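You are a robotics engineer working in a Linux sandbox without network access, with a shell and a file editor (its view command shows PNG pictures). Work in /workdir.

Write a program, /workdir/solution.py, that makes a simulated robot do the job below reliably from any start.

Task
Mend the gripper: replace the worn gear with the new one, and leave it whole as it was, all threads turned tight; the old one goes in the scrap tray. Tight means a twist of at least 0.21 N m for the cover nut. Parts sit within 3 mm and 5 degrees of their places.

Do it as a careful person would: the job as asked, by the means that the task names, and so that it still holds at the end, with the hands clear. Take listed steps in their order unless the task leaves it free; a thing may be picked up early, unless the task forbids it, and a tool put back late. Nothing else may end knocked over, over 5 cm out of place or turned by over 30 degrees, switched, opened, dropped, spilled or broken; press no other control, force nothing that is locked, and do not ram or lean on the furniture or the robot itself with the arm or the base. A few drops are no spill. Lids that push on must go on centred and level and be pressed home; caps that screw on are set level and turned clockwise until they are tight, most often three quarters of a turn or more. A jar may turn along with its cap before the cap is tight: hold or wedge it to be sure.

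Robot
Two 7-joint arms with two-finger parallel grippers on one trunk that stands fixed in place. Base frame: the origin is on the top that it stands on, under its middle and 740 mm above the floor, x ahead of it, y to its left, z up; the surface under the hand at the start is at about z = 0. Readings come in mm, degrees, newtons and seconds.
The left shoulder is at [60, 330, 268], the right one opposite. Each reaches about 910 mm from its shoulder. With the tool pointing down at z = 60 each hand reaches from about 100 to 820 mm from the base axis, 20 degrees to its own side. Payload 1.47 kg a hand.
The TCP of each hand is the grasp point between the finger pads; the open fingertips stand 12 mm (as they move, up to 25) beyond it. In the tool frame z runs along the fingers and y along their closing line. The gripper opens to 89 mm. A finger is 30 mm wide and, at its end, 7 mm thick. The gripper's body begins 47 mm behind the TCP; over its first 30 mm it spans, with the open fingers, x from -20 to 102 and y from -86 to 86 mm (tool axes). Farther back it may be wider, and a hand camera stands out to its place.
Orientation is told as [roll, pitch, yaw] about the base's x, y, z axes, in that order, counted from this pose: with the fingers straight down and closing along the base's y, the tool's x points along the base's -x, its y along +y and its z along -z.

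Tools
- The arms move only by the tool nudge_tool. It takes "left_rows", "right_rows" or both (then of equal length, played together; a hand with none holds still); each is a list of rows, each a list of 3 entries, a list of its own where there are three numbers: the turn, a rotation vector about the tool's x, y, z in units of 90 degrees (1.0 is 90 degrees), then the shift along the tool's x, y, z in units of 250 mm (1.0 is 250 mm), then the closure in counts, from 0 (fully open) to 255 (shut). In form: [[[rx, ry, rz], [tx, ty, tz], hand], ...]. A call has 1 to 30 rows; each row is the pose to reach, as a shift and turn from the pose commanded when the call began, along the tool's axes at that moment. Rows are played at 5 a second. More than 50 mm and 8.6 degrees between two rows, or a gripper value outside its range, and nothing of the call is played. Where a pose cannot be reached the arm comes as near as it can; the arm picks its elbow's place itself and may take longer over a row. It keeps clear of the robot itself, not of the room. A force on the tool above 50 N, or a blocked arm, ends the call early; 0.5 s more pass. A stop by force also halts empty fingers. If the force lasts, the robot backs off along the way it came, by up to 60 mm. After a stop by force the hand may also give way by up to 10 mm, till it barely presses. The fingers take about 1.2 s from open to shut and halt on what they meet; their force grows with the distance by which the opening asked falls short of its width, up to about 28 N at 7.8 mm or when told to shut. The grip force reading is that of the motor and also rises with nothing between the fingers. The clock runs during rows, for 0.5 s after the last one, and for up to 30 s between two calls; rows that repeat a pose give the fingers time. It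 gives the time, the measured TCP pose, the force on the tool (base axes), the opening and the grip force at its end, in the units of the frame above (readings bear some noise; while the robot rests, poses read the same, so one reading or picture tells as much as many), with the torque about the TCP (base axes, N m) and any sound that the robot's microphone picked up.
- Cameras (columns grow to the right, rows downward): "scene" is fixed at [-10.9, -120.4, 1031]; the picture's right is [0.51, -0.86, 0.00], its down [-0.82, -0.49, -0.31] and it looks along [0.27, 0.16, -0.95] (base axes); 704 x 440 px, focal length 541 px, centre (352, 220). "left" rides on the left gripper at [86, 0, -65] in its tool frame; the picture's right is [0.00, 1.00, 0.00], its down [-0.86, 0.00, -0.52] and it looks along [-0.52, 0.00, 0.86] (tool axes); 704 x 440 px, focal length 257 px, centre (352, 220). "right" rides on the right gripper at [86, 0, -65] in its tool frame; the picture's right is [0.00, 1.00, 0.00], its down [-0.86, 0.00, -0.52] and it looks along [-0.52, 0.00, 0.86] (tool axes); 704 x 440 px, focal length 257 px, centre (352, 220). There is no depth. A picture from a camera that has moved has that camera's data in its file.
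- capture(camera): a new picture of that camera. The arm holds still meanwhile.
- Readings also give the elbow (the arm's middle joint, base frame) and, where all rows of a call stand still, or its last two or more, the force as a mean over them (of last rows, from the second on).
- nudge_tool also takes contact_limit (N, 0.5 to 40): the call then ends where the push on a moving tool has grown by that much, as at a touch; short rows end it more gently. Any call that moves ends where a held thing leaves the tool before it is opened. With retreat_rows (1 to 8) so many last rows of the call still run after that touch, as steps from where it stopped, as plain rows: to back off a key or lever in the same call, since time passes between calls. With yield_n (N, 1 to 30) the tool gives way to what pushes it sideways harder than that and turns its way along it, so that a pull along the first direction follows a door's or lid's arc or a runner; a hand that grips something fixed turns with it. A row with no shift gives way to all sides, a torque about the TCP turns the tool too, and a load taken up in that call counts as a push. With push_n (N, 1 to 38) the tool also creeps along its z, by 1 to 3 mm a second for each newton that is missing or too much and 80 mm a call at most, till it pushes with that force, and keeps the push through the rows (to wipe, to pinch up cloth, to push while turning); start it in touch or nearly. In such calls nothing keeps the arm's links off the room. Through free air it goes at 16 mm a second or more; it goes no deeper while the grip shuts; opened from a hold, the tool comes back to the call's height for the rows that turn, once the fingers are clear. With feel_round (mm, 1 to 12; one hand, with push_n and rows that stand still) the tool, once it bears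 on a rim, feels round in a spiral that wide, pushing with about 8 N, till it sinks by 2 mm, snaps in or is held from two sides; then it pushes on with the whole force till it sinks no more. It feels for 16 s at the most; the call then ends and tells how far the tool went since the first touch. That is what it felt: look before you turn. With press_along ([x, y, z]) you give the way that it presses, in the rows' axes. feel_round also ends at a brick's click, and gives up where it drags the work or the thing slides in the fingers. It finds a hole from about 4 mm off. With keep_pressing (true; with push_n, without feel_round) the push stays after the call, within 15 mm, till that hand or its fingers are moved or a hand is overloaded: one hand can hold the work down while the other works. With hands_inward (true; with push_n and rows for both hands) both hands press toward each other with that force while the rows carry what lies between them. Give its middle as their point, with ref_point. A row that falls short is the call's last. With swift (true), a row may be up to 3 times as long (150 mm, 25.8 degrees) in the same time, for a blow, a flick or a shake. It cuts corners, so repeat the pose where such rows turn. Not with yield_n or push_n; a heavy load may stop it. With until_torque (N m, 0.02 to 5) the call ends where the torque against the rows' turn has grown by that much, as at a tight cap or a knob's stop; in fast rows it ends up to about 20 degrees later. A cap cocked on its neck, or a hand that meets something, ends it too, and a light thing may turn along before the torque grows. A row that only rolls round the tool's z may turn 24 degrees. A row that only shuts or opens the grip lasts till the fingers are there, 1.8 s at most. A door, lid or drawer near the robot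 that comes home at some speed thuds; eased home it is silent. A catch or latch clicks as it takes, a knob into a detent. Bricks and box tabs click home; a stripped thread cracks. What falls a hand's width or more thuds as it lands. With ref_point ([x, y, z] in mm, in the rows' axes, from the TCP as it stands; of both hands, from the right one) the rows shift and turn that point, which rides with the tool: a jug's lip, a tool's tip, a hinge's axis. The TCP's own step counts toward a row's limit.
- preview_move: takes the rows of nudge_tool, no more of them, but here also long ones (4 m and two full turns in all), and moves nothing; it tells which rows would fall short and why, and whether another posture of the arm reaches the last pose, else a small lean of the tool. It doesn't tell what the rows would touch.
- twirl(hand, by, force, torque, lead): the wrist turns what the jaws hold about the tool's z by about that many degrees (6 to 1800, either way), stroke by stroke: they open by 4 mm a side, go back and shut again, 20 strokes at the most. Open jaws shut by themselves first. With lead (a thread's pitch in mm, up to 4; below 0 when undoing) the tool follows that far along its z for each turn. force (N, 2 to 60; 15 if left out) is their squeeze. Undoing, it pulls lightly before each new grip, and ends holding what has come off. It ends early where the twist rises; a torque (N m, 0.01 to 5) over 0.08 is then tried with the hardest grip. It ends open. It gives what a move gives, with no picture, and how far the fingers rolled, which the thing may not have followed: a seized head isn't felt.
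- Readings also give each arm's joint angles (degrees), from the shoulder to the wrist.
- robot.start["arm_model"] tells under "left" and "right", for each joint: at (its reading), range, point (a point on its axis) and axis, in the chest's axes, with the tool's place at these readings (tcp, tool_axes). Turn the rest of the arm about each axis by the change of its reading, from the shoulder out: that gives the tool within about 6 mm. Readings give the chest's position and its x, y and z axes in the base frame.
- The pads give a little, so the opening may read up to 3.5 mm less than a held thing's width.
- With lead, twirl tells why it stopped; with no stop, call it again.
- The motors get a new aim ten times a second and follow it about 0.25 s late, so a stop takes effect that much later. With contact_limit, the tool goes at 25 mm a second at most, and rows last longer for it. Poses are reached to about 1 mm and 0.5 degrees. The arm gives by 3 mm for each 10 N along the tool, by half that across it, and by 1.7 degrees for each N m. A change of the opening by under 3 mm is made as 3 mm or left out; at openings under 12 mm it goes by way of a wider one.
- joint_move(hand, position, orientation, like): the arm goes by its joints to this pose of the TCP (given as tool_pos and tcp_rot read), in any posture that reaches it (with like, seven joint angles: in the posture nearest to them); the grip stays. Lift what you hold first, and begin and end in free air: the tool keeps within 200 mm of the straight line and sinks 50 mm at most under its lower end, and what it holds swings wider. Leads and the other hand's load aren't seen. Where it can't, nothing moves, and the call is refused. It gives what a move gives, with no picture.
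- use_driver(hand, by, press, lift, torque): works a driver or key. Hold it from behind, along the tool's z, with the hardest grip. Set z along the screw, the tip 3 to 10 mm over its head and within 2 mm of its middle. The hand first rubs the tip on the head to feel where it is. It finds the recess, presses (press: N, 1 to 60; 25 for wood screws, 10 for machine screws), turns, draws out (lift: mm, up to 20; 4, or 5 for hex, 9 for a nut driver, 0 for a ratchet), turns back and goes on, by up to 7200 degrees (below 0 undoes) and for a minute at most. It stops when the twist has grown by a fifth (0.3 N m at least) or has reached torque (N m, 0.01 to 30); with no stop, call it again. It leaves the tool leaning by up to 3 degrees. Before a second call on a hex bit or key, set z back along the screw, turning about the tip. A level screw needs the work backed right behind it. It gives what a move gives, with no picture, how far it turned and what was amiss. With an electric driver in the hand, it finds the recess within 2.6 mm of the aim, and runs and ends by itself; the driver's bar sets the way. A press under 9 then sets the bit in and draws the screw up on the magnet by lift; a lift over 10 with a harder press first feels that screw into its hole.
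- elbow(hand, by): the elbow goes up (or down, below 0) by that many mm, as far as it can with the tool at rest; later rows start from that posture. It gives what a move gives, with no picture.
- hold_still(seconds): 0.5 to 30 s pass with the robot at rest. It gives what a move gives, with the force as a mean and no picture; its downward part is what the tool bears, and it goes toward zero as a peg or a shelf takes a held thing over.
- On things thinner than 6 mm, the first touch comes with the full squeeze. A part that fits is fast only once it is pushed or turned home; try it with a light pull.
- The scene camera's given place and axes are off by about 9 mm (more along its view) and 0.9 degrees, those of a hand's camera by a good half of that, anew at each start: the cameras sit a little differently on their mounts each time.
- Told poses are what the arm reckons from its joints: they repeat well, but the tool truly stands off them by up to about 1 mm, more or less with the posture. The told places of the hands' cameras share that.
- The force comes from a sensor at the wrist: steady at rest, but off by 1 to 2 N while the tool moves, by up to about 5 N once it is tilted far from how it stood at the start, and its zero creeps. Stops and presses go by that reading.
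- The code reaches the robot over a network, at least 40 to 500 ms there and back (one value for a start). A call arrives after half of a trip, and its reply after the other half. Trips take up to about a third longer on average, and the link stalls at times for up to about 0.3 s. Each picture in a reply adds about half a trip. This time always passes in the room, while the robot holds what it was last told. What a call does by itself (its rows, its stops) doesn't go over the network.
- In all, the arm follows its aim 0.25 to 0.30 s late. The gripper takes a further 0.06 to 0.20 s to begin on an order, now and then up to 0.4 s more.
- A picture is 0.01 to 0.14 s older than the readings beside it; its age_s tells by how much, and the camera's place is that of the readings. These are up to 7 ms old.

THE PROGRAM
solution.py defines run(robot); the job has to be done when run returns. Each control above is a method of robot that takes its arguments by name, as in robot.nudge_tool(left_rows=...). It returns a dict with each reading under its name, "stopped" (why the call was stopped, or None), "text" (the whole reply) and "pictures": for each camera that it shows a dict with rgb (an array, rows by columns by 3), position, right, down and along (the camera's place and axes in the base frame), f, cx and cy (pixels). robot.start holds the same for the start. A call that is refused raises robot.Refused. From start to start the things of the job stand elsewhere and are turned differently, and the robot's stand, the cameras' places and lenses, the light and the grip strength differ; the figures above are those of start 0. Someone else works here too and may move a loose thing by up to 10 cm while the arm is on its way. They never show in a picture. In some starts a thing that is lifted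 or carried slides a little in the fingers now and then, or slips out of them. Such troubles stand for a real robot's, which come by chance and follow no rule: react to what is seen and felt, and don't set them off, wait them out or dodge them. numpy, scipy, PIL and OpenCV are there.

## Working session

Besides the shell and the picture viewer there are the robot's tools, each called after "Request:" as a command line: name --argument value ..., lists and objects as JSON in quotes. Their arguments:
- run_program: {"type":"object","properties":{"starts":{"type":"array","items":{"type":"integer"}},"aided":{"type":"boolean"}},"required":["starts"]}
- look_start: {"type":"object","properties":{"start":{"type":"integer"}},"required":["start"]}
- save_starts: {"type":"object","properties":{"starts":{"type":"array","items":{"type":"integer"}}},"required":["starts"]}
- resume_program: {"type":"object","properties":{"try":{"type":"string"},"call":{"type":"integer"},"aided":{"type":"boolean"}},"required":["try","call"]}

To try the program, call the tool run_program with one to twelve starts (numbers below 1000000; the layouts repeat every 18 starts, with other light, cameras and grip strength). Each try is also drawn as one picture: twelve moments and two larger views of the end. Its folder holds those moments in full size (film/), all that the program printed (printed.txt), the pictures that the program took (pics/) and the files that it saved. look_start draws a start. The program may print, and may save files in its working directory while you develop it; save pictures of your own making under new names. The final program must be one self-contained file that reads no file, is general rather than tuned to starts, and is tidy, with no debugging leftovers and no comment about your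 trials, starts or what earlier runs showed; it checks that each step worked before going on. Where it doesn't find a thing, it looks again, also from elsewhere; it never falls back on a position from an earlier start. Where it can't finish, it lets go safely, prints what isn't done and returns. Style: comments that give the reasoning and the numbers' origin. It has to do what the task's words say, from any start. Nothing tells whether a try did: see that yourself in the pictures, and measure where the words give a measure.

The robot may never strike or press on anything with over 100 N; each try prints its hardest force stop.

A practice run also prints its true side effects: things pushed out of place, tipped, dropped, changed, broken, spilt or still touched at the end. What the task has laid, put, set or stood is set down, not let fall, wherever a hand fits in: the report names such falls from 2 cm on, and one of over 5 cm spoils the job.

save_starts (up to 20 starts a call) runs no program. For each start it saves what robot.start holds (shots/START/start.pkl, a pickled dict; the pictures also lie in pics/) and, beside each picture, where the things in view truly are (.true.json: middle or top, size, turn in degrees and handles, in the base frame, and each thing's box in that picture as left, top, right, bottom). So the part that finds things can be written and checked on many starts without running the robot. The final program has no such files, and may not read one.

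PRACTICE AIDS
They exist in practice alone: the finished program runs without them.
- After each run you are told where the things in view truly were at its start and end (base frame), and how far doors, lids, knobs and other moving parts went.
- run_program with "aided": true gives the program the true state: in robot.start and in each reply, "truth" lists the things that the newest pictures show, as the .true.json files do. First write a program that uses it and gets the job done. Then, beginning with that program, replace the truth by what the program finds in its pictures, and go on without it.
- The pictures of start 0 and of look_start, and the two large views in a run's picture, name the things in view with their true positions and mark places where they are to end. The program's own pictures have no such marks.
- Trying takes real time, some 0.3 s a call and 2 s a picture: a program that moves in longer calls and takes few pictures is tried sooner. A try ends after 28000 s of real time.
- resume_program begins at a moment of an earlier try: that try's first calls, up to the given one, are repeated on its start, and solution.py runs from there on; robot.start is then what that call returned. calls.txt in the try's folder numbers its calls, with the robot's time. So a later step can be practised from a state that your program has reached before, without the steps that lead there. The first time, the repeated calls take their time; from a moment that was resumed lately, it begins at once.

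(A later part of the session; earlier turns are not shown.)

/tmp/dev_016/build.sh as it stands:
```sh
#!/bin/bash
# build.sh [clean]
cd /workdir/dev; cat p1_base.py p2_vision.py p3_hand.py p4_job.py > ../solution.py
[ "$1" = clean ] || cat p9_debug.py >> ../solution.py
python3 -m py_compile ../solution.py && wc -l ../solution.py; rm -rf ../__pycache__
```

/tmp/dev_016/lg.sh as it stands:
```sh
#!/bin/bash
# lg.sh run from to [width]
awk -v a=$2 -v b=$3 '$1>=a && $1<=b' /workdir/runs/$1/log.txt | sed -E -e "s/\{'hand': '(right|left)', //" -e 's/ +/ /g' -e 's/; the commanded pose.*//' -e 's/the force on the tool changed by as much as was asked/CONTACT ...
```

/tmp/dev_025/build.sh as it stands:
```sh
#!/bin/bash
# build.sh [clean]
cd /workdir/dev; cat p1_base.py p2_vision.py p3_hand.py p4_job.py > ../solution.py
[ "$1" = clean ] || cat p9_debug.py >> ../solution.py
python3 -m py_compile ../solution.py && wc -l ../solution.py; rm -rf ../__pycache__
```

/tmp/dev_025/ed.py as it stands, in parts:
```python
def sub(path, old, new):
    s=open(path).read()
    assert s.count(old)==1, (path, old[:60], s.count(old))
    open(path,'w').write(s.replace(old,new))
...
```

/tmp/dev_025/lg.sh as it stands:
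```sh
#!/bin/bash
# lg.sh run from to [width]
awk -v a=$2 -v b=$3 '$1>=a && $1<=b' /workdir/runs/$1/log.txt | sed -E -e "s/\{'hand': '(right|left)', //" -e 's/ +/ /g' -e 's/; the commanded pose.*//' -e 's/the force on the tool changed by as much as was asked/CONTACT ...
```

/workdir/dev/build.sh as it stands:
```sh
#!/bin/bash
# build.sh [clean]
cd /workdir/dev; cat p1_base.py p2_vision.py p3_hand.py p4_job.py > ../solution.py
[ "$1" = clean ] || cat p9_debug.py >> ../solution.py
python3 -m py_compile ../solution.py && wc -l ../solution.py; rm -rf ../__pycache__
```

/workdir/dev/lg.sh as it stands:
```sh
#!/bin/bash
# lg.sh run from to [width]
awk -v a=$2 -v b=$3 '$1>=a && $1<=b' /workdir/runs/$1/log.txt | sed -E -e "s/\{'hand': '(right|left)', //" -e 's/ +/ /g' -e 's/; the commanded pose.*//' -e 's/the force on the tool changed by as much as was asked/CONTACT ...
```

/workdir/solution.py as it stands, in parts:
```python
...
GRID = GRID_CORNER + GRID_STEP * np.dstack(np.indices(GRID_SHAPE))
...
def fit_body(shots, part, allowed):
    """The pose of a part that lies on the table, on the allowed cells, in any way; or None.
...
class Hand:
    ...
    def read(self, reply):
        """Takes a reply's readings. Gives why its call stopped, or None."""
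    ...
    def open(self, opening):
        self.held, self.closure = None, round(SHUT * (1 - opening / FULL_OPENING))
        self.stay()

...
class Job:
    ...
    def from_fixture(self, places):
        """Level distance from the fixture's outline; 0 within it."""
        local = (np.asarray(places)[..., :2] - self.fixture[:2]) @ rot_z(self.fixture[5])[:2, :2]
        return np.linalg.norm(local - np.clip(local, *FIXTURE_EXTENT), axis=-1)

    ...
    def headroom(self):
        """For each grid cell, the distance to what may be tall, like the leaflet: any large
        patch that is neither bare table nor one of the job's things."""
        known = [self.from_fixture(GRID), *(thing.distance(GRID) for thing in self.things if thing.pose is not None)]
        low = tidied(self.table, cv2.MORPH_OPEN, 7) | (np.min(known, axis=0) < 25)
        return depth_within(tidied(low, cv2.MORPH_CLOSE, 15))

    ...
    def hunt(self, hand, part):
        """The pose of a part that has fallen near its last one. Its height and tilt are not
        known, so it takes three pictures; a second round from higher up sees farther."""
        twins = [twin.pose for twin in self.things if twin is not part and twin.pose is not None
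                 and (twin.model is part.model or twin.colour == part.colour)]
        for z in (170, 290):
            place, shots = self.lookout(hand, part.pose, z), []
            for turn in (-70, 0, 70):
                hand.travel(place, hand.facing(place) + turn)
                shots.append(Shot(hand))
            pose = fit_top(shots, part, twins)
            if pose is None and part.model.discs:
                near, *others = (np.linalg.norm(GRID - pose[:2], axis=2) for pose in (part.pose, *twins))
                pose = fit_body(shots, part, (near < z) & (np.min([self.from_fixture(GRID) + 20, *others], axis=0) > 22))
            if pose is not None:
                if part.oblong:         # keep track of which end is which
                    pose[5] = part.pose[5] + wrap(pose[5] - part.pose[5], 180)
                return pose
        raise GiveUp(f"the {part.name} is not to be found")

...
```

```bash
cd /workdir; dev/lg.sh 027_start0 183 208 200 | grep -v "  fit (" | head -70; dev/lg.sh 027_start1 69 90 200 | grep -v "  fit (" | head -70; ls runs/027_start0/pics | tail -8;  ls runs/027_start1/pics | tail -8
```

```text
 183 519.0 . nudge r 2r p [385.9, 22.9, 112.6] [0.1, 0.1, -143.8] w 36.0 g 0.1 F [1.0, 0.4, 0.2] Tz 0.01 e 532 q [-75, -21, 120, 123, 24, 49, -6] 
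 183 519.0 DROP first nut [386.17 22.78 0. 0. 0. 0. ]
 183 519.0 > retrieve (right) 
 184 520.0 . nudge r 2r p [385.6, 22.9, 114.3] [0.1, 0.1, -143.8] w 36.0 g 0.0 F [1.1, 0.5, -0.1] Tz 0.02 e 533 q [-75, -21, 120, 123, 24, 49, -6] 
 184 520.0 > salvage (right,first nut) 
 185 521.8 . nudge r 2r p [385.6, 22.7, 114.6] [0.1, 0.0, -143.8] w 88.8 g 0.0 F [1.2, 0.3, 0.1] Tz 0.02 e 533 q [-75, -21, 120, 123, 24, 49, -6] 
 185 521.8 > hunt (right,first nut) 
 186 523.1 . nudge r 3r p [386.2, 22.7, 170.4] [0.1, 0.1, -143.8] w 88.8 g 0.0 F [1.1, 0.4, 0.0] Tz 0.01 e 547 q [-68, -14, 112, 120, 16, 56, -1] 
 187 525.8 . nudge r 10r p [385.6, 24.6, 170.6] [-0.1, 0.0, 157.3] w 88.8 g 0.1 F [1.0, 0.5, 0.1] Tz 0.01 e 535 q [-61, -22, 102, 119, 26, 59, 51] 
 188 525.8 TRUE new gear [202, 304, 11] z0 y-178 t0; gripper cover [375, 120, 60] z50 y-90 t0; cover nut [375, 182, 63] z55 y-90 t0; cover nut [498, -136, 8] z0 y156 t0; scrap tray [335, -260, 15] z0 
 189 528.9 . nudge r 12r p [386.0, 23.9, 170.1] [0.1, 0.0, -132.7] w 88.8 g 0.0 F [1.0, 0.7, 0.3] Tz 0.01 e 548 q [-70, -14, 114, 120, 15, 56, -11] 
 190 528.9 TRUE new gear [202, 304, 11] z0 y-178 t0; gripper cover [375, 120, 60] z50 y-90 t0; cover nut [375, 182, 63] z55 y-90 t0; cover nut [498, -136, 8] z0 y156 t0; scrap tray [335, -260, 15] z0 
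 191 532.1 . nudge r 12r p [386.1, 24.4, 170.1] [0.0, -0.2, -62.7] w 88.8 g 0.1 F [1.3, 0.8, 0.3] Tz 0.0 e 551 q [-81, -10, 126, 120, 9, 55, -77] 
 192 532.1 TRUE new gear [202, 304, 11] z0 y-178 t0; gripper cover [375, 120, 60] z50 y-90 t0; cover nut [375, 182, 63] z55 y-90 t0; cover nut [498, -136, 8] z0 y156 t0; scrap tray [335, -260, 15] z0 
 192 532.1 fit (shot188,shot190,shot192) ['NUT'] [433.93 118.31 55.44 29.58 -23.31 0. ] d [-0.46 1.44 -2.63 -0.42 -3.31 0. ] sup 0.12 [ 4.84 3.02 -6.44 0.65 -0.4 0.47]
 192 532.1 fit (shot188,shot190,shot192) ['NUT'] [303.66 41.26 6.23 -23.31 -1.61 0. ] d [-0.51 -1.3 -2.23 -3.31 -1.61 0. ] sup 0.23 [ 4.84 3.02 -6.44 0.65 -0.4 0.47]
 192 532.1 fit (shot188,shot190,shot192) ['NUT'] [360.23 56.14 41.59 -9.64 -39.75 0. ] d [-0.18 -0.34 0.12 0.36 0.25 0. ] sup 0.03 [ 4.84 3.02 -6.44 0.65 -0.4 0.47]
 192 532.1 fit (shot188,shot190,shot192) ['NUT'] [409.08 61.84 43.94 22.69 -39.45 0. ] d [-2.16 -3.23 1.81 2.69 0.55 0. ] sup 0.05 [ 4.84 3.02 -6.44 0.65 -0.4 0.47]
 192 532.1 fit (shot188,shot190,shot192) ['NUT'] [374.43 109.79 39.74 -18.9 4.43 0. ] d [ 0.03 -2.48 -3.25 -8.9 -5.57 0. ] sup 0.21 [ 4.84 3.02 -6.44 0.65 -0.4 0.47]
 192 532.1 fit (shot188,shot190,shot192) ['NUT'] [428.36 103.73 44.06 -29.28 -2.17 0. ] d [ 0.19 2.69 1.91 0.72 -2.17 0. ] sup 0.15 [ 4.84 3.02 -6.44 0.65 -0.4 0.47]
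 192 532.1 fit_top None
 192 532.1 fit_body None
 193 535.5 . nudge r 5r p [385.9, 23.8, 289.9] [0.0, -0.2, -62.8] w 88.8 g 0.0 F [1.3, 0.8, -0.1] Tz 0.01 e 560 q [-75, -1, 122, 106, 1, 74, -70] 
 194 540.5 . nudge r 22r p [386.0, 24.7, 290.2] [0.0, -0.1, 157.3] w 88.8 g 0.0 F [1.5, 0.7, 0.1] Tz 0.02 e 560 q [-77, -1, 124, 106, 1, 74, 69] 
 195 540.5 TRUE new gear [202, 304, 11] z0 y-178 t0; gripper cover [375, 120, 60] z50 y-90 t0; cover nut [375, 182, 63] z55 y-90 t0; cover nut [498, -136, 8] z0 y156 t0; scrap tray [335, -260, 15] z0 
 196 543.7 . nudge r 12r p [386.1, 23.6, 290.1] [0.1, 0.1, -132.7] w 88.8 g 0.1 F [1.1, 0.8, 0.1] Tz 0.01 e 561 q [-73, -1, 120, 106, 1, 73, 0] 
 197 543.7 TRUE new gear [202, 304, 11] z0 y-178 t0; gripper cover [375, 120, 60] z50 y-90 t0; cover nut [375, 182, 63] z55 y-90 t0; cover nut [498, -136, 8] z0 y156 t0; scrap tray [335, -260, 15] z0 
 198 546.8 . nudge r 12r p [385.8, 24.5, 289.9] [0.0, -0.1, -62.7] w 88.8 g 0.0 F [0.7, 0.5, 0.0] Tz 0.01 e 560 q [-69, -1, 116, 106, 1, 73, -71] 
 199 546.8 TRUE new gear [202, 304, 11] z0 y-178 t0; gripper cover [375, 120, 60] z50 y-90 t0; cover nut [375, 182, 63] z55 y-90 t0; cover nut [498, -136, 8] z0 y156 t0; scrap tray [335, -260, 15] z0 
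 199 546.8 fit (shot195,shot197,shot199) ['NUT'] [428.7 90.97 46.58 -27.27 -0.76 0. ] d [-0.47 -2.07 -0.56 2.73 -0.76 0. ] sup 0.21 [ 4.84 3.02 -6.44 0.65 -0.4 0.47]
 199 546.8 fit (shot195,shot197,shot199) ['NUT'] [330.55 92.18 36.01 -9.77 -18.49 0. ] d [-0.07 -0.13 2.3 0.23 1.51 0. ] sup 0.27 [ 4.84 3.02 -6.44 0.65 -0.4 0.47]
 199 546.8 fit (shot195,shot197,shot199) ['NUT'] [356.21 69.11 42.13 40. -20. 0. ] d [0. 0. 0. 0. 0. 0.] sup 0.00 [ 4.84 3.02 -6.44 0.65 -0.4 0.47]
 199 546.8 fit (shot195,shot197,shot199) ['NUT'] [383.62 102.2 58.36 -31.87 -19.18 0. ] d [ 0.42 -3.76 -1.27 8.13 0.82 0. ] sup 0.06 [ 4.84 3.02 -6.44 0.65 -0.4 0.47]
 199 546.8 fit (shot195,shot197,shot199) ['NUT'] [406.21 70.11 44.63 40. -20. 0. ] d [0. 0. 0. 0. 0. 0.] sup 0.00 [ 4.84 3.02 -6.44 0.65 -0.4 0.47]
 199 546.8 fit (shot195,shot197,shot199) ['NUT'] [304.97 50.38 14.35 13.71 -5.66 0. ] d [-0.2 0.56 -3.39 3.71 -5.66 0. ] sup 0.27 [ 4.84 3.02 -6.44 0.65 -0.4 0.47]
 199 546.8 fit_top None
 199 546.8 fit_body [557.97 69.44 5.28 20.5 -35.51 0. ]
 199 546.8 < hunt [557.97 69.44 5.28 20.5 -35.51 0. ]
 200 549.5 . nudge r 2r p [385.9, 24.4, 289.9] [0.0, -0.1, -62.8] w 88.8 g 0.0 F [0.7, 0.5, 0.1] Tz 0.01 e 560 q [-69, -1, 116, 106, 1, 73, -71] 
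 200 549.5 > hunt (right,first nut) 
 201 554.6 . nudge r 22r p [443.9, 51.5, 170.2] [0.1, -0.2, 155.0] w 88.8 g 0.1 F [0.5, 0.3, 0.5] Tz 0.01 e 472 q [-75, -44, 103, 102, 45, 72, 40] 
 202 554.6 TRUE new gear [202, 304, 11] z0 y-178 t0; gripper cover [375, 120, 60] z50 y-90 t0; cover nut [375, 182, 63] z55 y-90 t0; cover nut [498, -136, 8] z0 y156 t0; scrap tray [335, -260, 15] z0 
 203 557.8 . nudge r 12r p [444.3, 52.0, 170.1] [-0.1, -0.1, -135.3] w 88.8 g 0.1 F [0.9, 0.5, -0.1] Tz 0.01 e 499 q [-80, -34, 114, 104, 34, 66, -23] 
 204 557.8 TRUE new gear [202, 304, 11] z0 y-178 t0; gripper cover [375, 120, 60] z50 y-90 t0; cover nut [375, 182, 63] z55 y-90 t0; cover nut [498, -136, 8] z0 y156 t0; scrap tray [335, -260, 15] z0 
 205 561.0 . nudge r 12r p [443.7, 52.5, 170.0] [-0.1, 0.0, -65.1] w 88.8 g 0.1 F [0.9, 0.8, 0.3] Tz 0.01 e 518 q [-89, -26, 127, 104, 23, 62, -86] 
 206 561.0 TRUE new gear [202, 304, 11] z0 y-178 t0; gripper cover [375, 120, 60] z50 y-90 t0; cover nut [375, 182, 63] z55 y-90 t0; cover nut [498, -136, 8] z0 y156 t0; scrap tray [335, -260, 15] z0 
 206 561.0 fit (shot202,shot204,shot206) ['NUT'] [538.42 122.81 12.29 -20.76 -18.76 0. ] d [ 0.1 0.73 0.38 -0.76 1.24 0. ] sup 0.02 [ 4.84 3.02 -6.44 0.65 -0.4 0.47]
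 206 561.0 fit (shot202,shot204,shot206) ['NUT'] [544.15 93.49 23.25 -25.5 -31.4 0. ] d [-0.44 0.68 1.56 4.5 -1.4 0. ] sup 0.17 [ 4.84 3.02 -6.44 0.65 -0.4 0.47]
 206 561.0 fit (shot202,shot204,shot206) ['NUT'] [547.97 14.73 11.24 40. 0. 0. ] d [0. 0. 0. 0. 0. 0.] sup 0.00 [ 4.84 3.02 -6.44 0.65 -0.4 0.47]
 206 561.0 fit (shot202,shot204,shot206) ['NUT'] [554.91 71.86 52.72 -8.79 19.28 0. ] d [ 0.39 0.14 -0.99 1.21 -0.72 0. ] sup 0.07 [ 4.84 3.02 -6.44 0.65 -0.4 0.47]
 206 561.0 fit (shot202,shot204,shot206) ['NUT'] [552.62 42.34 27.61 30.26 -36.02 0. ] d [ 2.03 -0.74 0.92 0.26 -6.02 0. ] sup 0.21 [ 4.84 3.02 -6.44 0.65 -0.4 0.47]
 206 561.0 fit (shot202,shot204,shot206) ['NUT'] [558.26 58.61 46.07 -19.56 13.56 0. ] d [-0.35 0.53 1.66 0.44 -6.44 0. ] sup 0.11 [ 4.84 3.02 -6.44 0.65 -0.4 0.47]
 206 561.0 fit_top None
 206 561.0 fit_body [551.44 107.97 5.28 35.51 -20.5 0. ]
 206 561.0 < hunt [551.44 107.97 5.28 35.51 -20.5 0. ]
 206 561.0 ! salvage GiveUp('the fallen first nut cannot be set upright')
 206 561.0 ! retrieve GiveUp('the fallen first nut cannot be set upright')
 206 561.0 RESULT fail the fallen first nut cannot be set upright
 206 561.0 > stand_down () 
 69 307.8 . nudge r 4r p [420.0, -177.3, 66.2] [0.1, 0.0, 158.2] w 27.2 g 28.1 F [0.1, 0.0, -0.7] Tz 0.01 e 559 q [12, 2, 10, 145, -1, 33, 45] 
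 70 309.9 . nudge r 7r p [390.6, -121.6, 112.4] [0.0, 0.1, 175.4] w 27.2 g 28.0 F [0.2, -0.2, -0.9] Tz 0.01 e 564 q [17, -5, 15, 143, 2, 42, 36] 
 71 311.2 . nudge r 2r p [390.6, -121.8, 112.4] [0.0, 0.1, 175.4] w 35.6 g 0.1 F [0.4, -0.2, -0.1] Tz 0.01 e 564 q [17, -5, 15, 143, 2, 42, 36] 
 71 311.2 DROP first nut [ 390.56 -121.69 0. 0. 0. 0. ]
 71 311.2 > retrieve (right) 
 72 312.3 . nudge r 2r p [390.7, -121.9, 115.4] [0.0, 0.1, 175.4] w 35.6 g 0.0 F [0.5, -0.3, -0.3] Tz 0.01 e 564 q [17, -5, 15, 143, 2, 42, 35] 
 72 312.3 > salvage (right,first nut) 
 73 314.1 . nudge r 2r p [390.7, -121.9, 115.4] [0.0, 0.1, 175.4] w 88.8 g 0.0 F [0.4, -0.4, -0.3] Tz 0.01 e 564 q [17, -5, 15, 143, 2, 42, 35] 
 73 314.1 > hunt (right,first nut) 
 74 315.6 . nudge r 3r p [390.7, -121.8, 169.8] [0.0, 0.1, 175.4] w 88.8 g 0.1 F [0.2, -0.2, -0.1] Tz 0.02 e 565 q [17, -11, 14, 139, 4, 52, 34] 
 75 317.4 . nudge r 6r p [389.8, -121.8, 169.7] [-0.1, 0.1, 142.3] w 88.8 g 0.1 F [0.2, -0.1, -0.2] Tz 0.02 e 565 q [14, -12, 18, 139, 4, 52, 66] 
 76 317.4 TRUE new gear [153, 227, 11] z0 y8 t0; gripper cover [322, -74, 60] z50 y-45 t0; cover nut [278, -30, 63] z55 y-45 t0; cover nut [512, -309, 8] z0 y-44 t180; scrap tray [581, -395, 15] z0 y-
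 77 320.7 . nudge r 12r p [389.9, -122.4, 170.3] [0.0, 0.1, -147.5] w 88.8 g 0.1 F [0.5, -0.1, -0.3] Tz 0.01 e 565 q [21, -11, 11, 139, 3, 52, -2] 
 78 320.7 TRUE new gear [153, 227, 11] z0 y8 t0; gripper cover [322, -74, 60] z50 y-45 t0; cover nut [278, -30, 63] z55 y-45 t0; cover nut [512, -309, 8] z0 y-44 t180; scrap tray [581, -395, 15] z0 y-
 79 323.7 . nudge r 11r p [389.9, -122.1, 170.2] [0.1, 0.1, -77.7] w 88.8 g 0.1 F [0.3, -0.1, 0.1] Tz 0.01 e 566 q [27, -11, 5, 139, 1, 52, -71] 
 80 323.7 TRUE new gear [153, 227, 11] z0 y8 t0; gripper cover [322, -74, 60] z50 y-45 t0; cover nut [278, -30, 63] z55 y-45 t0; cover nut [512, -309, 8] z0 y-44 t180; scrap tray [581, -395, 15] z0 y-
 80 323.7 fit (shot76,shot78,shot80) ['NUT'] [377.8 -55.62 52.16 -30.33 -32.37 0. ] d [-0.49 0.82 0.47 -0.33 -2.37 0. ] sup 0.13 [-2.11 -4.54 4.42 -0.1 -0.12 0.5 ]
 80 323.7 fit (shot76,shot78,shot80) ['NUT'] [366.59 -47.05 45.04 -35.25 -31.01 0. ] d [-0.7 0.39 -1.65 -5.25 -1.01 0. ] sup 0.14 [-2.11 -4.54 4.42 -0.1 -0.12 0.5 ]
 80 323.7 fit (shot76,shot78,shot80) ['NUT'] [335.95 -73.8 56.24 0. -40. 0. ] d [0. 0. 0. 0. 0. 0.] sup 0.00 [-2.11 -4.54 4.42 -0.1 -0.12 0.5 ]
 80 323.7 fit (shot76,shot78,shot80) ['NUT'] [361.19 -45.82 40.28 18.88 38.38 0. ] d [ 0.59 -0.05 3.15 -1.12 -1.62 0. ] sup 0.18 [-2.11 -4.54 4.42 -0.1 -0.12 0.5 ]
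 80 323.7 fit (shot76,shot78,shot80) ['NUT'] [365.92 -41.58 58.33 -15.57 -23.71 0. ] d [ 0.81 -1.05 -0.37 -5.57 -3.71 0. ] sup 0.17 [-2.11 -4.54 4.42 -0.1 -0.12 0.5 ]
 80 323.7 fit (shot76,shot78,shot80) ['NUT'] [ 356.46 -126.84 42.92 27.3 -26.45 0. ] d [ 1.17 1.33 1.23 -2.7 3.55 0. ] sup 0.03 [-2.11 -4.54 4.42 -0.1 -0.12 0.5 ]
 80 323.7 fit_top None
 80 323.7 fit_body [507.28 -13.57 5.25 26.35 -31.41 0. ]
 80 323.7 < hunt [507.28 -13.57 5.25 26.35 -31.41 0. ]
 81 326.4 . nudge r 2r p [389.9, -122.0, 170.2] [0.1, 0.1, -77.8] w 88.8 g 0.1 F [0.4, -0.3, -0.1] Tz 0.01 e 566 q [27, -11, 5, 139, 1, 52, -71] 
 81 326.4 > hunt (right,first nut) 
 82 331.4 . nudge r 21r p [420.2, -74.3, 169.7] [0.1, -0.2, 145.5] w 88.8 g 0.0 F [0.5, -0.3, 0.0] Tz 0.01 e 562 q [20, -1, 15, 128, 1, 53, 69] 
 83 331.4 TRUE new gear [153, 227, 11] z0 y8 t0; gripper cover [322, -74, 60] z50 y-45 t0; cover nut [278, -30, 63] z55 y-45 t0; cover nut [512, -309, 8] z0 y-44 t180; scrap tray [581, -395, 15] z0 y-
 84 334.7 . nudge r 12r p [420.1, -73.5, 169.4] [0.1, -0.2, -144.5] w 88.8 g 0.1 F [0.3, -0.2, -0.3] Tz 0.01 e 562 q [21, -1, 14, 128, 0, 53, 0] 
 85 334.7 TRUE new gear [153, 227, 11] z0 y8 t0; gripper cover [322, -74, 60] z50 y-45 t0; cover nut [278, -30, 63] z55 y-45 t0; cover nut [512, -309, 8] z0 y-44 t180; scrap tray [581, -395, 15] z0 y-
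 86 337.9 . nudge r 12r p [419.6, -73.8, 170.1] [0.0, 0.1, -74.3] w 88.8 g 0.1 F [0.4, -0.1, -0.1] Tz 0.02 e 562 q [22, -1, 14, 128, 1, 53, -71] 
 87 337.9 TRUE new gear [153, 227, 11] z0 y8 t0; gripper cover [322, -74, 60] z50 y-45 t0; cover nut [278, -30, 63] z55 y-45 t0; cover nut [512, -309, 8] z0 y-44 t180; scrap tray [581, -395, 15] z0 y-
 87 337.9 fit (shot83,shot85,shot87) ['NUT'] [497.45 -19.5 39.65 0.98 -12.67 0. ] d [-0.61 0.07 1.91 0.98 -2.67 0. ] sup 0.15 [-2.11 -4.54 4.42 -0.1 -0.12 0.5 ]
 87 337.9 fit (shot83,shot85,shot87) ['NUT'] [526.18 -21.2 46.38 -12.9 8.77 0. ] d [ 0.67 -0.87 -1.61 -2.9 -1.23 0. ] sup 0.31 [-2.11 -4.54 4.42 -0.1 -0.12 0.5 ]
 87 337.9 fit (shot83,shot85,shot87) ['NUT'] [497.39 -26.93 4. -18.65 7.97 0. ] d [-1.89 0.11 -1.96 1.35 7.97 0. ] sup 0.22 [-2.11 -4.54 4.42 -0.1 -0.12 0.5 ]
 87 337.9 fit (shot83,shot85,shot87) ['NUT'] [511.72 -65.8 33.97 -40. 10. 0. ] d [0. 0. 0. 0. 0. 0.] sup 0.00 [-2.11 -4.54 4.42 -0.1 -0.12 0.5 ]
 87 337.9 fit (shot83,shot85,shot87) ['NUT'] [486.68 -15.14 27.46 15.98 42.66 0. ] d [-0.53 -1.6 0.33 -4.02 2.66 0. ] sup 0.15 [-2.11 -4.54 4.42 -0.1 -0.12 0.5 ]
 87 337.9 fit (shot83,shot85,shot87) ['NUT'] [537.94 4.77 72.03 32.02 -19.26 0. ] d [-0.56 -0.49 1.46 2.02 0.74 0. ] sup 0.11 [-2.11 -4.54 4.42 -0.1 -0.12 0.5 ]
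 87 337.9 fit_top None
 87 337.9 fit_body [504.43 -18.72 5.25 31.41 -26.35 0. ]
 87 337.9 < hunt [504.43 -18.72 5.25 31.41 -26.35 0. ]
 87 337.9 ! salvage GiveUp('the fallen first nut cannot be set upright')
 87 337.9 ! retrieve GiveUp('the fallen first nut cannot be set upright')
 87 337.9 RESULT fail the fallen first nut cannot be set upright
 87 337.9 > stand_down () 
226_right.json
226_right.png
229_right.json
229_right.png
231_right.json
231_right.png
233_right.json
233_right.png
094_right.json
094_right.png
098_right.json
098_right.png
100_right.json
100_right.png
102_right.json
102_right.png
```

```bash
cd /workdir/dev; cat > /tmp/e.py <<'EOF'
exec(open('ed.py').read())
sub(P,'''                near, *others = (np.linalg.norm(GRID - pose[:2], axis=2) for pose in (part.pose, *twins))
                pose = fit_body(shots, part, (near < z) & (np.min([self.from_fixture(GRID) + 20, *others], axis=0) > 22))
''','''                # Its colour also shows on its twins, on the fixture and in the leaflet's pictures.
                near, *others = (np.linalg.norm(GRID - pose[:2], axis=2) for pose in (part.pose, *twins))
                clear = np.min([self.from_fixture(GRID) + 20, self.headroom(), *others], axis=0) > 22
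                pose = fit_body(shots, part, (near < z) & clear)
''')
EOF
python3 /tmp/e.py; cat ed.py; ./build.sh; cat exp_edge.py >> ../solution.py; cat exp_edge.py
```

```text
def sub(path, old, new):
    s=open(path).read()
    assert s.count(old)==1, (path, old[:60], s.count(old))
    open(path,'w').write(s.replace(old,new))
def between(path, start, end, new):
    s=open(path).read(); i=s.index(start); j=s.index(end,i)
    open(path,'w').write(s[:i]+new+s[j:])
B,V,H,P,D='p1_base.py','p2_vision.py','p3_hand.py','p4_job.py','p9_debug.py'
1433 ../solution.py

# ---- experiment: let nuts fall from carrying height at the fixture's edge, then recover
def _steps(self):
    rng = np.random.default_rng(int(self.hands[0].p[0] * 10))
    def trial(part, sign):
        def go():
            hand = self.main
            try:
                try:
                    self.pick(part)
                    spot = level_pose(self.fixture[:3] + rot_z(self.fixture[5]) @ (rng.uniform(-15, 25), sign * rng.uniform(68, 112), 0))
                    self.carry(hand, spot, hand.facing(spot) + rng.uniform(-60, 60))
                    hand.closure = round(SHUT * (1 - (part.width + 8) / FULL_OPENING)); hand.stay()
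                    _log("DROP", part.name, spot)
                except Dropped:
                    _log("DROP", part.name, np.zeros(6))
                self.retrieve(hand)
                _log("RESULT ok")
            except GiveUp as e:
                _log("RESULT fail", e)
                if hand.held: self.put_aside(hand)
                part.lost = True
        return ("trial", lambda: None if getattr(part, "lost", 0) else go())
    n1, n2 = self.nuts
    return [("s", self.survey), ("u", partial(self.unscrew, n1))] + [trial(n1, -1)] * 6 + [("p", lambda: None if getattr(n1, "lost", 0) else self.screw_on(n1))]
Job.steps = _steps
```

Request:
run_program --starts '[0,1]' --aided true

```text
start 0: the program ran to its end; ended at 670 s after 250 calls; force stops 0; side effects: none; picture: runs/028_start0/film.png
truly, at the start (base frame, mm): short jaw middle [316.0, 102.0, 46.0], turned -90.0 degrees; long jaw middle [337.0, 137.0, 46.0], turned -90.0 degrees; new gear middle [202.0, 304.0, 11.0], turned -178.0 degrees; gripper cover middle [375.0, 120.0, 60.0], turned -90.0 degrees; cover nut middle [375.0, 182.0, 63.0], turned -90.0 degrees; cover nut middle [375.0, 58.0, 63.0], turned -90.0 degrees; grip scrap top [335.0, -260.0, 4.0], turned -90.0 degrees; gripper leaflet middle [608.0, 202.0, 133.0], turned -84.0 degrees; scrap tray middle [335.0, -260.0, 15.0], turned -90.0 degrees
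truly, at the end (base frame, mm): short jaw middle [316.0, 102.0, 46.0], turned -90.0 degrees; long jaw middle [337.0, 137.0, 46.0], turned -90.0 degrees; new gear middle [202.0, 304.0, 11.0], turned -178.0 degrees; gripper cover middle [375.0, 120.0, 60.0], turned -90.0 degrees; cover nut middle [375.0, 182.0, 63.0], turned -90.0 degrees; cover nut middle [182.0, -182.0, 11.0], turned -137.0 degrees; grip scrap top [335.0, -260.0, 4.0], turned -90.0 degrees; gripper leaflet middle [608.0, 202.0, 133.0], turned -84.0 degrees; scrap tray middle [335.0, -260.0, 15.0], turned -90.0 degrees
calls 250 t 670.0

start 1: the program ran to its end; ended at 387 s after 111 calls; force stops 0; side effects: none; picture: runs/028_start1/film.png
truly, at the start (base frame, mm): short jaw middle [292.0, -128.0, 46.0], turned -45.0 degrees; long jaw middle [282.0, -89.0, 46.0], turned -45.0 degrees; new gear middle [153.0, 227.0, 11.0], turned 8.0 degrees; gripper cover middle [322.0, -74.0, 60.0], turned -45.0 degrees; cover nut middle [278.0, -30.0, 63.0], turned -45.0 degrees; cover nut middle [366.0, -118.0, 63.0], turned -45.0 degrees; grip scrap top [562.0, -371.0, 4.0], turned -45.0 degrees; gripper leaflet middle [566.0, 13.0, 133.0], turned -58.0 degrees; scrap tray middle [562.0, -371.0, 15.0], turned -45.0 degrees
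truly, at the end (base frame, mm): short jaw middle [292.0, -128.0, 46.0], turned -45.0 degrees; long jaw middle [282.0, -89.0, 46.0], turned -45.0 degrees; new gear middle [153.0, 227.0, 11.0], turned 8.0 degrees; gripper cover middle [322.0, -74.0, 60.0], turned -45.0 degrees; cover nut middle [278.0, -30.0, 63.0], turned -45.0 degrees; cover nut middle [533.0, -142.0, 13.0], turned 95.0 degrees; grip scrap top [562.0, -371.0, 4.0], turned -45.0 degrees; gripper leaflet middle [566.0, 13.0, 133.0], turned -58.0 degrees; scrap tray middle [562.0, -371.0, 15.0], turned -45.0 degrees
calls 111 t 386.9
```

```bash
cd /workdir; python3 dev/drops.py 028; dev/lg.sh 028_start0 200 260 200 | grep -v "  fit (\|TRUE" | tail -50;  dev/lg.sh 028_start1 85 120 200 | grep -v "  fit (\|TRUE" | tail -30
```

```text
028_start0
   45 first nut at(400,51) [[375, 182, 63] z55 y-90 t0; [400, 51, 63] z55 y-127 t0] hunt(402,51,z56,t2) grip=F hunt(402,51,z55,t3) grip=T ok
   87 first nut at(363,28) [[375, 182, 63] z55 y-90 t0; [358, -5, 8] z0 y-30 t0] hunt(359,-4,z1,t2) ok
   105 first nut at(374,25) [[375, 182, 63] z55 y-90 t0; [331, -75, 13] z-4 y67 t90] hunt(338,-78,z14,t90) hunt(340,-78,z14,t90) grip=T hunt(194,-84,z0,t3) ok
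   149 first nut at(377,51) [[375, 182, 63] z55 y-90 t0; [415, 0, 8] z0 y160 t180] hunt(416,0,z16,t180) grip=T hunt(511,-137,z16,t180) grip=T hunt(524,-156,z14,t90) grip=T hunt(519,-154,z2,t3) ok
   234 first nut at(386,23) [[375, 182, 63] z55 y-90 t0; [182, -182, 11] z-4 y-137 t41] fail the first nut is n
028_start1
   49 first nut at(393,-151) [[278, -30, 63] z55 y-45 t0; [393, -151, 8] z0 y-29 t0] hunt(392,-151,z1,t6) ok
   95 first nut at(390,-122) [[278, -30, 63] z55 y-45 t0; [533, -142, 13] z-4 y95 t90] fail the first nut is n
 227 626.1 fit (shot227) ['NUT'] [ 460.8 -168.14 0. 0. 0. 90. ] d [0.8 0.86 0. 0. 0. 0. ] sup 1.00 
 227 626.1 < spot [ 460.8 -168.14 0. 0. 0. 90. ]
 227 626.1 < find True
 227 626.1 > grip (right,first nut,-158.30) 
 227 626.1 > reach_for (right,first nut,-158.30,0.00) 
 228 627.7 . nudge r 2r p [460.7, -168.5, 115.5] [-0.2, -0.2, -158.3] w 48.0 g 0.0 F [0.9, 0.7, 0.1] Tz 0.02 e 558 q [-114, -4, 135, 134, 4, 44, -3] 
 229 628.7 . nudge r 2r p [460.5, -168.0, 115.3] [0.3, -0.1, -158.3] w 48.0 g 0.0 F [1.8, 0.8, 0.0] Tz 0.02 e 558 q [-113, -4, 135, 134, 3, 43, -2] 
 230 633.1 . nudge r 19r {'contact_limit': 8} p [460.8, -168.1, 28.2] [0.4, -0.1, -158.3] w 48.0 g 0.0 F [1.3, 0.8, 0.0] Tz 0.02 e 533 q [-120, -18, 144, 136, 21, 31, -15] 
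 230 633.1 < reach_for True
 231 634.7 . nudge r 2r p [460.7, -168.1, 28.0] [0.4, -0.1, -158.3] w 27.2 g 28.1 F [1.3, 0.7, 0.1] Tz 0.02 e 533 q [-120, -18, 144, 136, 21, 31, -15] 
 231 634.7 < grip True
 231 634.7 > carry (right,[386.19 22.86 0. 0. 0. 0. ],216.21) 
 232 636.4 . nudge r 4r p [460.8, -168.3, 65.8] [0.4, -0.1, -158.3] w 27.2 g 27.6 F [1.3, 0.6, -0.4] Tz 0.02 e 546 q [-115, -12, 138, 136, 13, 36, -9] 
 233 639.9 . nudge r 14r p [386.3, 23.5, 112.2] [-0.2, 0.3, -143.9] w 27.2 g 27.5 F [1.4, 0.5, -1.0] Tz 0.02 e 544 q [-101, -13, 147, 124, 10, 45, 4] 
 234 641.1 . nudge r 2r p [386.4, 23.3, 112.3] [-0.2, 0.3, -143.9] w 35.1 g 0.1 F [1.5, 0.5, -0.3] Tz 0.02 e 544 q [-101, -13, 147, 124, 10, 45, 4] 
 234 641.1 DROP first nut [386.19 22.86 0. 0. 0. 0. ]
 234 641.1 > retrieve (right) 
 235 642.1 . nudge r 2r p [386.5, 23.0, 115.6] [-0.2, 0.3, -143.9] w 35.1 g 0.0 F [1.2, 0.5, 0.2] Tz 0.02 e 545 q [-100, -12, 147, 124, 10, 46, 4] 
 235 642.1 > salvage (right,first nut) 
 236 643.9 . nudge r 2r p [386.5, 23.1, 115.5] [-0.2, 0.3, -143.9] w 88.8 g 0.0 F [1.1, 0.4, 0.2] Tz 0.02 e 545 q [-100, -12, 147, 124, 10, 46, 4] 
 236 643.9 > hunt (right,first nut) 
 237 645.4 . nudge r 3r p [386.1, 22.2, 170.4] [-0.2, 0.3, -143.9] w 88.8 g 0.0 F [1.3, 0.7, 0.1] Tz 0.02 e 554 q [-97, -7, 143, 120, 5, 54, 7] 
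 238 648.1 . nudge r 10r p [385.8, 23.9, 170.2] [-0.1, -0.1, 157.5] w 88.8 g 0.1 F [1.3, 0.4, 0.3] Tz 0.02 e 554 q [-98, -7, 145, 120, 5, 54, 66] 
 240 651.0 . nudge r 11r p [386.0, 23.6, 170.2] [0.0, 0.0, -132.7] w 88.8 g 0.1 F [1.4, 0.7, 0.4] Tz 0.02 e 554 q [-102, -7, 148, 120, 4, 54, -3] 
 242 654.2 . nudge r 12r p [385.7, 23.9, 169.7] [-0.1, -0.1, -62.6] w 88.8 g 0.1 F [1.6, 0.6, 0.1] Tz 0.02 e 553 q [-100, -7, 146, 120, 5, 54, -74] 
 243 654.2 fit (shot239,shot241,shot243) ['NUT'] [433.72 117.19 56.06 27.95 -23.85 0. ] d [-0.07 0.81 -2.01 -2.05 -3.85 0. ] sup 0.16 [ 4.43 2.83 -6.57 0.74 -0.33 0.44]
 243 654.2 fit (shot239,shot241,shot243) ['NUT'] [303.61 44.05 6.07 -8.29 0.06 0. ] d [-0.96 -0.71 -1.67 1.71 0.06 0. ] sup 0.23 [ 4.43 2.83 -6.57 0.74 -0.33 0.44]
 243 654.2 fit (shot239,shot241,shot243) ['NUT'] [362.8 53.57 43.17 -19.21 -40.96 0. ] d [ 2.16 0.06 -1.46 0.79 -0.96 0. ] sup 0.05 [ 4.43 2.83 -6.57 0.74 -0.33 0.44]
 243 654.2 fit (shot239,shot241,shot243) ['NUT'] [377.64 112.28 39.84 -12.23 -2.43 0. ] d [ -0.92 -2.26 -5.16 -12.23 -2.43 0. ] sup 0.18 [ 4.43 2.83 -6.57 0.74 -0.33 0.44]
 243 654.2 fit (shot239,shot241,shot243) ['NUT'] [408.13 65.39 45.62 28.74 -29.39 0. ] d [-1.07 -1.78 1.43 -1.26 0.61 0. ] sup 0.03 [ 4.43 2.83 -6.57 0.74 -0.33 0.44]
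 243 654.2 fit (shot239,shot241,shot243) ['NUT'] [328.49 50.9 39.73 -18.22 -12.56 0. ] d [ 2.2 0.81 1.03 1.78 -2.56 0. ] sup 0.29 [ 4.43 2.83 -6.57 0.74 -0.33 0.44]
 243 654.2 fit_top None
 243 654.2 fit_body None
 244 658.6 . nudge r 5r p [386.0, 24.0, 290.1] [-0.1, 0.0, -62.6] w 88.8 g 0.1 F [1.1, 0.2, -0.3] Tz 0.02 e 561 q [-95, -1, 142, 106, 0, 74, -70] 
 245 663.6 . nudge r 22r p [386.1, 24.4, 290.0] [-0.1, -0.2, 157.2] w 88.8 g 0.1 F [0.9, 0.7, 0.0] Tz 0.02 e 561 q [-81, -1, 128, 106, 1, 73, 70] 
 247 666.8 . nudge r 12r p [386.0, 24.4, 289.7] [0.0, 0.0, -132.8] w 88.8 g 0.0 F [1.2, 0.7, -0.2] Tz 0.02 e 560 q [-76, -1, 123, 106, 1, 73, 0] 
 249 670.0 . nudge r 12r p [385.9, 24.3, 289.6] [0.2, 0.0, -62.5] w 88.8 g 0.0 F [1.0, 0.3, -0.2] Tz 0.01 e 561 q [-72, -1, 119, 106, 1, 73, -70] 
 250 670.0 fit (shot246,shot248,shot250) ['NUT'] [425.9 87.72 48.01 -46.32 12.16 0. ] d [-0.1 -2.59 -0.95 -6.32 2.16 0. ] sup 0.33 [ 4.43 2.83 -6.57 0.74 -0.33 0.44]
 250 670.0 fit (shot246,shot248,shot250) ['NUT'] [331.81 93.43 34.65 -7.32 -21.73 0. ] d [ 1.8 0.61 3.45 2.68 -1.73 0. ] sup 0.32 [ 4.43 2.83 -6.57 0.74 -0.33 0.44]
 250 670.0 fit (shot246,shot248,shot250) ['NUT'] [361.29 51.24 45.34 -14.66 -39.42 0. ] d [-0.35 -3.26 0.71 5.34 0.58 0. ] sup 0.03 [ 4.43 2.83 -6.57 0.74 -0.33 0.44]
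 250 670.0 fit (shot246,shot248,shot250) ['NUT'] [372.21 112.68 44.18 -10.14 17.5 0. ] d [ 1.09 -0.14 0.48 -0.14 -2.5 0. ] sup 0.13 [ 4.43 2.83 -6.57 0.74 -0.33 0.44]
 250 670.0 fit (shot246,shot248,shot250) ['NUT'] [406.6 69.61 44.63 40. -20. 0. ] d [0. 0. 0. 0. 0. 0.] sup 0.00 [ 4.43 2.83 -6.57 0.74 -0.33 0.44]
 250 670.0 fit (shot246,shot248,shot250) ['NUT'] [384.06 101.5 60.81 -31.77 -18.94 0. ] d [ 0.46 -3.97 -1.32 8.23 1.06 0. ] sup 0.06 [ 4.43 2.83 -6.57 0.74 -0.33 0.44]
 250 670.0 fit_top None
 250 670.0 fit_body None
 250 670.0 ! hunt GiveUp('the first nut is not to be found')
 250 670.0 ! salvage GiveUp('the first nut is not to be found')
 250 670.0 ! retrieve GiveUp('the first nut is not to be found')
 250 670.0 RESULT fail the first nut is not to be found
 250 670.0 > stand_down () 
 97 361.7 > hunt (right,first nut) 
 98 363.1 . nudge r 3r p [390.4, -121.8, 170.9] [-0.2, 0.1, 175.7] w 88.8 g 0.1 F [0.5, -0.3, -0.1] Tz 0.01 e 565 q [14, -12, 18, 139, 5, 52, 33] 
 99 365.0 . nudge r 6r p [390.3, -122.0, 170.0] [0.3, 0.2, 142.5] w 88.8 g 0.0 F [0.2, 0.0, -0.2] Tz 0.01 e 565 q [10, -12, 22, 138, 5, 53, 66] 
 101 368.2 . nudge r 12r p [390.0, -121.5, 169.3] [0.1, -0.3, -147.6] w 88.8 g 0.1 F [0.3, -0.3, -0.3] Tz 0.01 e 565 q [17, -11, 15, 138, 3, 52, -3] 
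 103 371.4 . nudge r 12r p [390.2, -121.9, 170.1] [-0.1, 0.1, -78.0] w 88.8 g 0.1 F [0.3, -0.1, -0.2] Tz 0.01 e 566 q [24, -11, 8, 139, 2, 52, -72] 
 104 371.4 fit (shot100,shot102,shot104) ['NUT'] [369.75 -48.92 48.81 -33.14 -29.58 0. ] d [-0.33 -1.18 -0.38 -3.14 0.42 0. ] sup 0.15 [-1.73 -4.47 4.51 -0.24 -0.15 0.57]
 104 371.4 fit (shot100,shot102,shot104) ['NUT'] [371.84 -53.45 39.61 -1.79 8.09 0. ] d [ 0.16 -0.35 -0.63 -1.79 -1.91 0. ] sup 0.19 [-1.73 -4.47 4.51 -0.24 -0.15 0.57]
 104 371.4 fit (shot100,shot102,shot104) ['NUT'] [366.73 -40.44 60.08 -11.37 -25.07 0. ] d [-0.17 1.39 -1.12 -1.37 -5.07 0. ] sup 0.17 [-1.73 -4.47 4.51 -0.24 -0.15 0.57]
 104 371.4 fit (shot100,shot102,shot104) ['NUT'] [374.87 -58.76 62.19 -41.77 -13.91 0. ] d [-1.62 0.41 2.56 -1.77 6.09 0. ] sup 0.12 [-1.73 -4.47 4.51 -0.24 -0.15 0.57]
 104 371.4 fit (shot100,shot102,shot104) ['NUT'] [335.68 -70.55 56.47 10. -40. 0. ] d [0. 0. 0. 0. 0. 0.] sup 0.00 [-1.73 -4.47 4.51 -0.24 -0.15 0.57]
 104 371.4 fit (shot100,shot102,shot104) ['NUT'] [332.34 -75.25 37.11 -2.22 -19.71 0. ] d [ 4.11 -0.14 -0.63 -2.22 -9.71 0. ] sup 0.41 [-1.73 -4.47 4.51 -0.24 -0.15 0.57]
 104 371.4 fit_top None
 104 371.4 fit_body None
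 105 375.5 . nudge r 5r p [390.2, -121.7, 290.1] [0.0, 0.1, -78.1] w 88.8 g 0.1 F [0.5, -0.2, -0.3] Tz 0.02 e 563 q [24, -17, 8, 124, 2, 73, -72] 
 106 380.4 . nudge r 21r p [390.3, -121.9, 289.8] [-0.3, 0.0, 142.5] w 88.8 g 0.0 F [0.3, -0.3, -0.1] Tz 0.02 e 561 q [5, -19, 24, 124, 8, 73, 62] 
 108 383.6 . nudge r 12r p [390.2, -122.1, 289.8] [-0.1, -0.1, -147.9] w 88.8 g 0.0 F [0.5, -0.2, -0.1] Tz 0.02 e 563 q [15, -18, 15, 124, 5, 73, -4] 
 110 386.9 . nudge r 12r p [390.1, -122.1, 290.0] [0.0, 0.0, -77.9] w 88.8 g 0.1 F [0.4, -0.2, -0.1] Tz 0.01 e 563 q [24, -17, 7, 124, 2, 73, -72] 
 111 386.9 fit (shot107,shot109,shot111) ['NUT'] [365.83 -43.74 48.78 29.03 28.84 0. ] d [ 0.01 -0.27 4.59 -0.97 -1.16 0. ] sup 0.17 [-1.73 -4.47 4.51 -0.24 -0.15 0.57]
 111 386.9 fit (shot107,shot109,shot111) ['NUT'] [380.85 -54.24 57.63 -7.99 -25.03 0. ] d [-0.56 -1.48 0.25 2.01 4.97 0. ] sup 0.12 [-1.73 -4.47 4.51 -0.24 -0.15 0.57]
 111 386.9 fit (shot107,shot109,shot111) ['NUT'] [367.04 -50.69 51.13 -37.8 -18.62 0. ] d [-0.45 -0.51 -1. 2.2 1.38 0. ] sup 0.13 [-1.73 -4.47 4.51 -0.24 -0.15 0.57]
 111 386.9 fit (shot107,shot109,shot111) ['NUT'] [375.79 -55.8 27.89 -23.05 -23.62 0. ] d [ 0.97 -1.34 0.98 -3.05 -3.62 0. ] sup 0.23 [-1.73 -4.47 4.51 -0.24 -0.15 0.57]
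 111 386.9 fit (shot107,shot109,shot111) ['NUT'] [341.51 -73.67 44.03 2.31 -38.75 0. ] d [ 5.77 0.44 -9.72 2.31 1.25 0. ] sup 0.37 [-1.73 -4.47 4.51 -0.24 -0.15 0.57]
 111 386.9 fit (shot107,shot109,shot111) ['NUT'] [325.94 -72.87 37.26 0.62 -2.4 0. ] d [ 1.48 1.24 2.26 0.62 -2.4 0. ] sup 0.16 [-1.73 -4.47 4.51 -0.24 -0.15 0.57]
 111 386.9 fit_top None
 111 386.9 fit_body None
 111 386.9 ! hunt GiveUp('the first nut is not to be found')
 111 386.9 ! salvage GiveUp('the first nut is not to be found')
 111 386.9 ! retrieve GiveUp('the first nut is not to be found')
 111 386.9 RESULT fail the first nut is not to be found
 111 386.9 > stand_down () 
```

```bash
cd /workdir; ls runs/028_start1/pics | tail -14; cat dev/off.py | head -60; cat dev/offjob.py | head -60; python3 - <<'EOF'
from PIL import Image
import glob
fs=sorted(glob.glob('runs/028_start1/pics/*right.png'))[-6:]
im=Image.new('RGB',(704*2,440*3))
for i,f in enumerate(fs): im.paste(Image.open(f),(704*(i//3),440*(i%3)))
im.save('/tmp/v.png')
EOF
```

```text
103_right.json
103_right.png
116_right.json
116_right.png
118_right.json
118_right.png
120_right.json
120_right.png
123_right.json
123_right.png
126_right.json
126_right.png
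128_right.json
128_right.png
# offline helpers
import sys,pickle,json,glob,types,time
import numpy as np
src=open('/workdir/dev/p1_base.py').read()+open('/workdir/dev/p2_vision.py').read()
exec(src)
np.set_printoptions(precision=2,suppress=True,linewidth=200)
import math
a_=math.asin(0.517)
class FakeHand:
    def __init__(s,side):
        s.side=side; s.mount=np.zeros(6); s.table_tint=None; s.camera_place=np.array([86.3,0,-64.5])
        s.camera_axes=np.array([[0,1,0],[-math.cos(a_),0,-math.sin(a_)],[-math.sin(a_),0,math.cos(a_)]]).T
def mkshot(h,r):
    h.robot=types.SimpleNamespace(capture=lambda camera:{'pictures':{camera:r['pic']}})
    h.p,h.R,h.opening=r['p'],r['R'],r['w']
    s=Shot(h); s.raw=r['pic']['rgb']; return s
def draw(s,items,sc=2,crop=None):
    im=cv2.resize(s.raw,None,fx=sc,fy=sc,interpolation=cv2.INTER_CUBIC)
    for model,pose in items:
        e,px,_=s.trace(model,pose)
        for p in px: cv2.circle(im,tuple(((p+.5)*sc-.5).round().astype(int)),1,(255,0,255),-1)
    if crop is not None:
        c=((s.project(np.array(crop[0],float))+.5)*sc).astype(int); h=crop[1]
        im=cv2.getRectSubPix(im,(2*h,2*h),(float(c[0]),float(c[1])))
    return im
def mont(ims,cols,out='/tmp/m.png'):
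    h=max(i.shape[0] for i in ims); w=max(i.shape[1] for i in ims)
    W=np.zeros((h*((len(ims)+cols-1)//cols),w*cols,3),np.uint8)
    for k,i in enumerate(ims): W[h*(k//cols):h*(k//cols)+i.shape[0],w*(k%cols):w*(k%cols)+i.shape[1]]=i
    cv2.imwrite(out,W[...,::-1])
def load(run):
    d='/workdir/runs/'+run
    rec=pickle.load(open(d+'/rec.pkl','rb'))
    files=sorted(f for f in glob.glob(d+'/pics/*.png') if '/000_' not in f)
    out=[]
    for r,f in zip(rec,files):
        r['pic']['rgb']=cv2.imread(f)[...,::-1].copy(); r['file']=f
        h=FakeHand(r['side']); h.mount=r['mount']; h.table_tint=r['tint']; h.camera_place,h.camera_axes=r['cam']
        s=mkshot(h,r); s.r=r; out.append(s)
    return out
def true(s,name): return [t for t in (s.r['truth'] or []) if t['name']==name]
exec(open('/workdir/dev/off.py').read())
exec(open('/workdir/dev/p3_hand.py').read()+open('/workdir/dev/p4_job.py').read())
def mkjob():
    st=pickle.load(open('/workdir/shots/0/start.pkl','rb'))
    return Job(types.SimpleNamespace(start=st))
```

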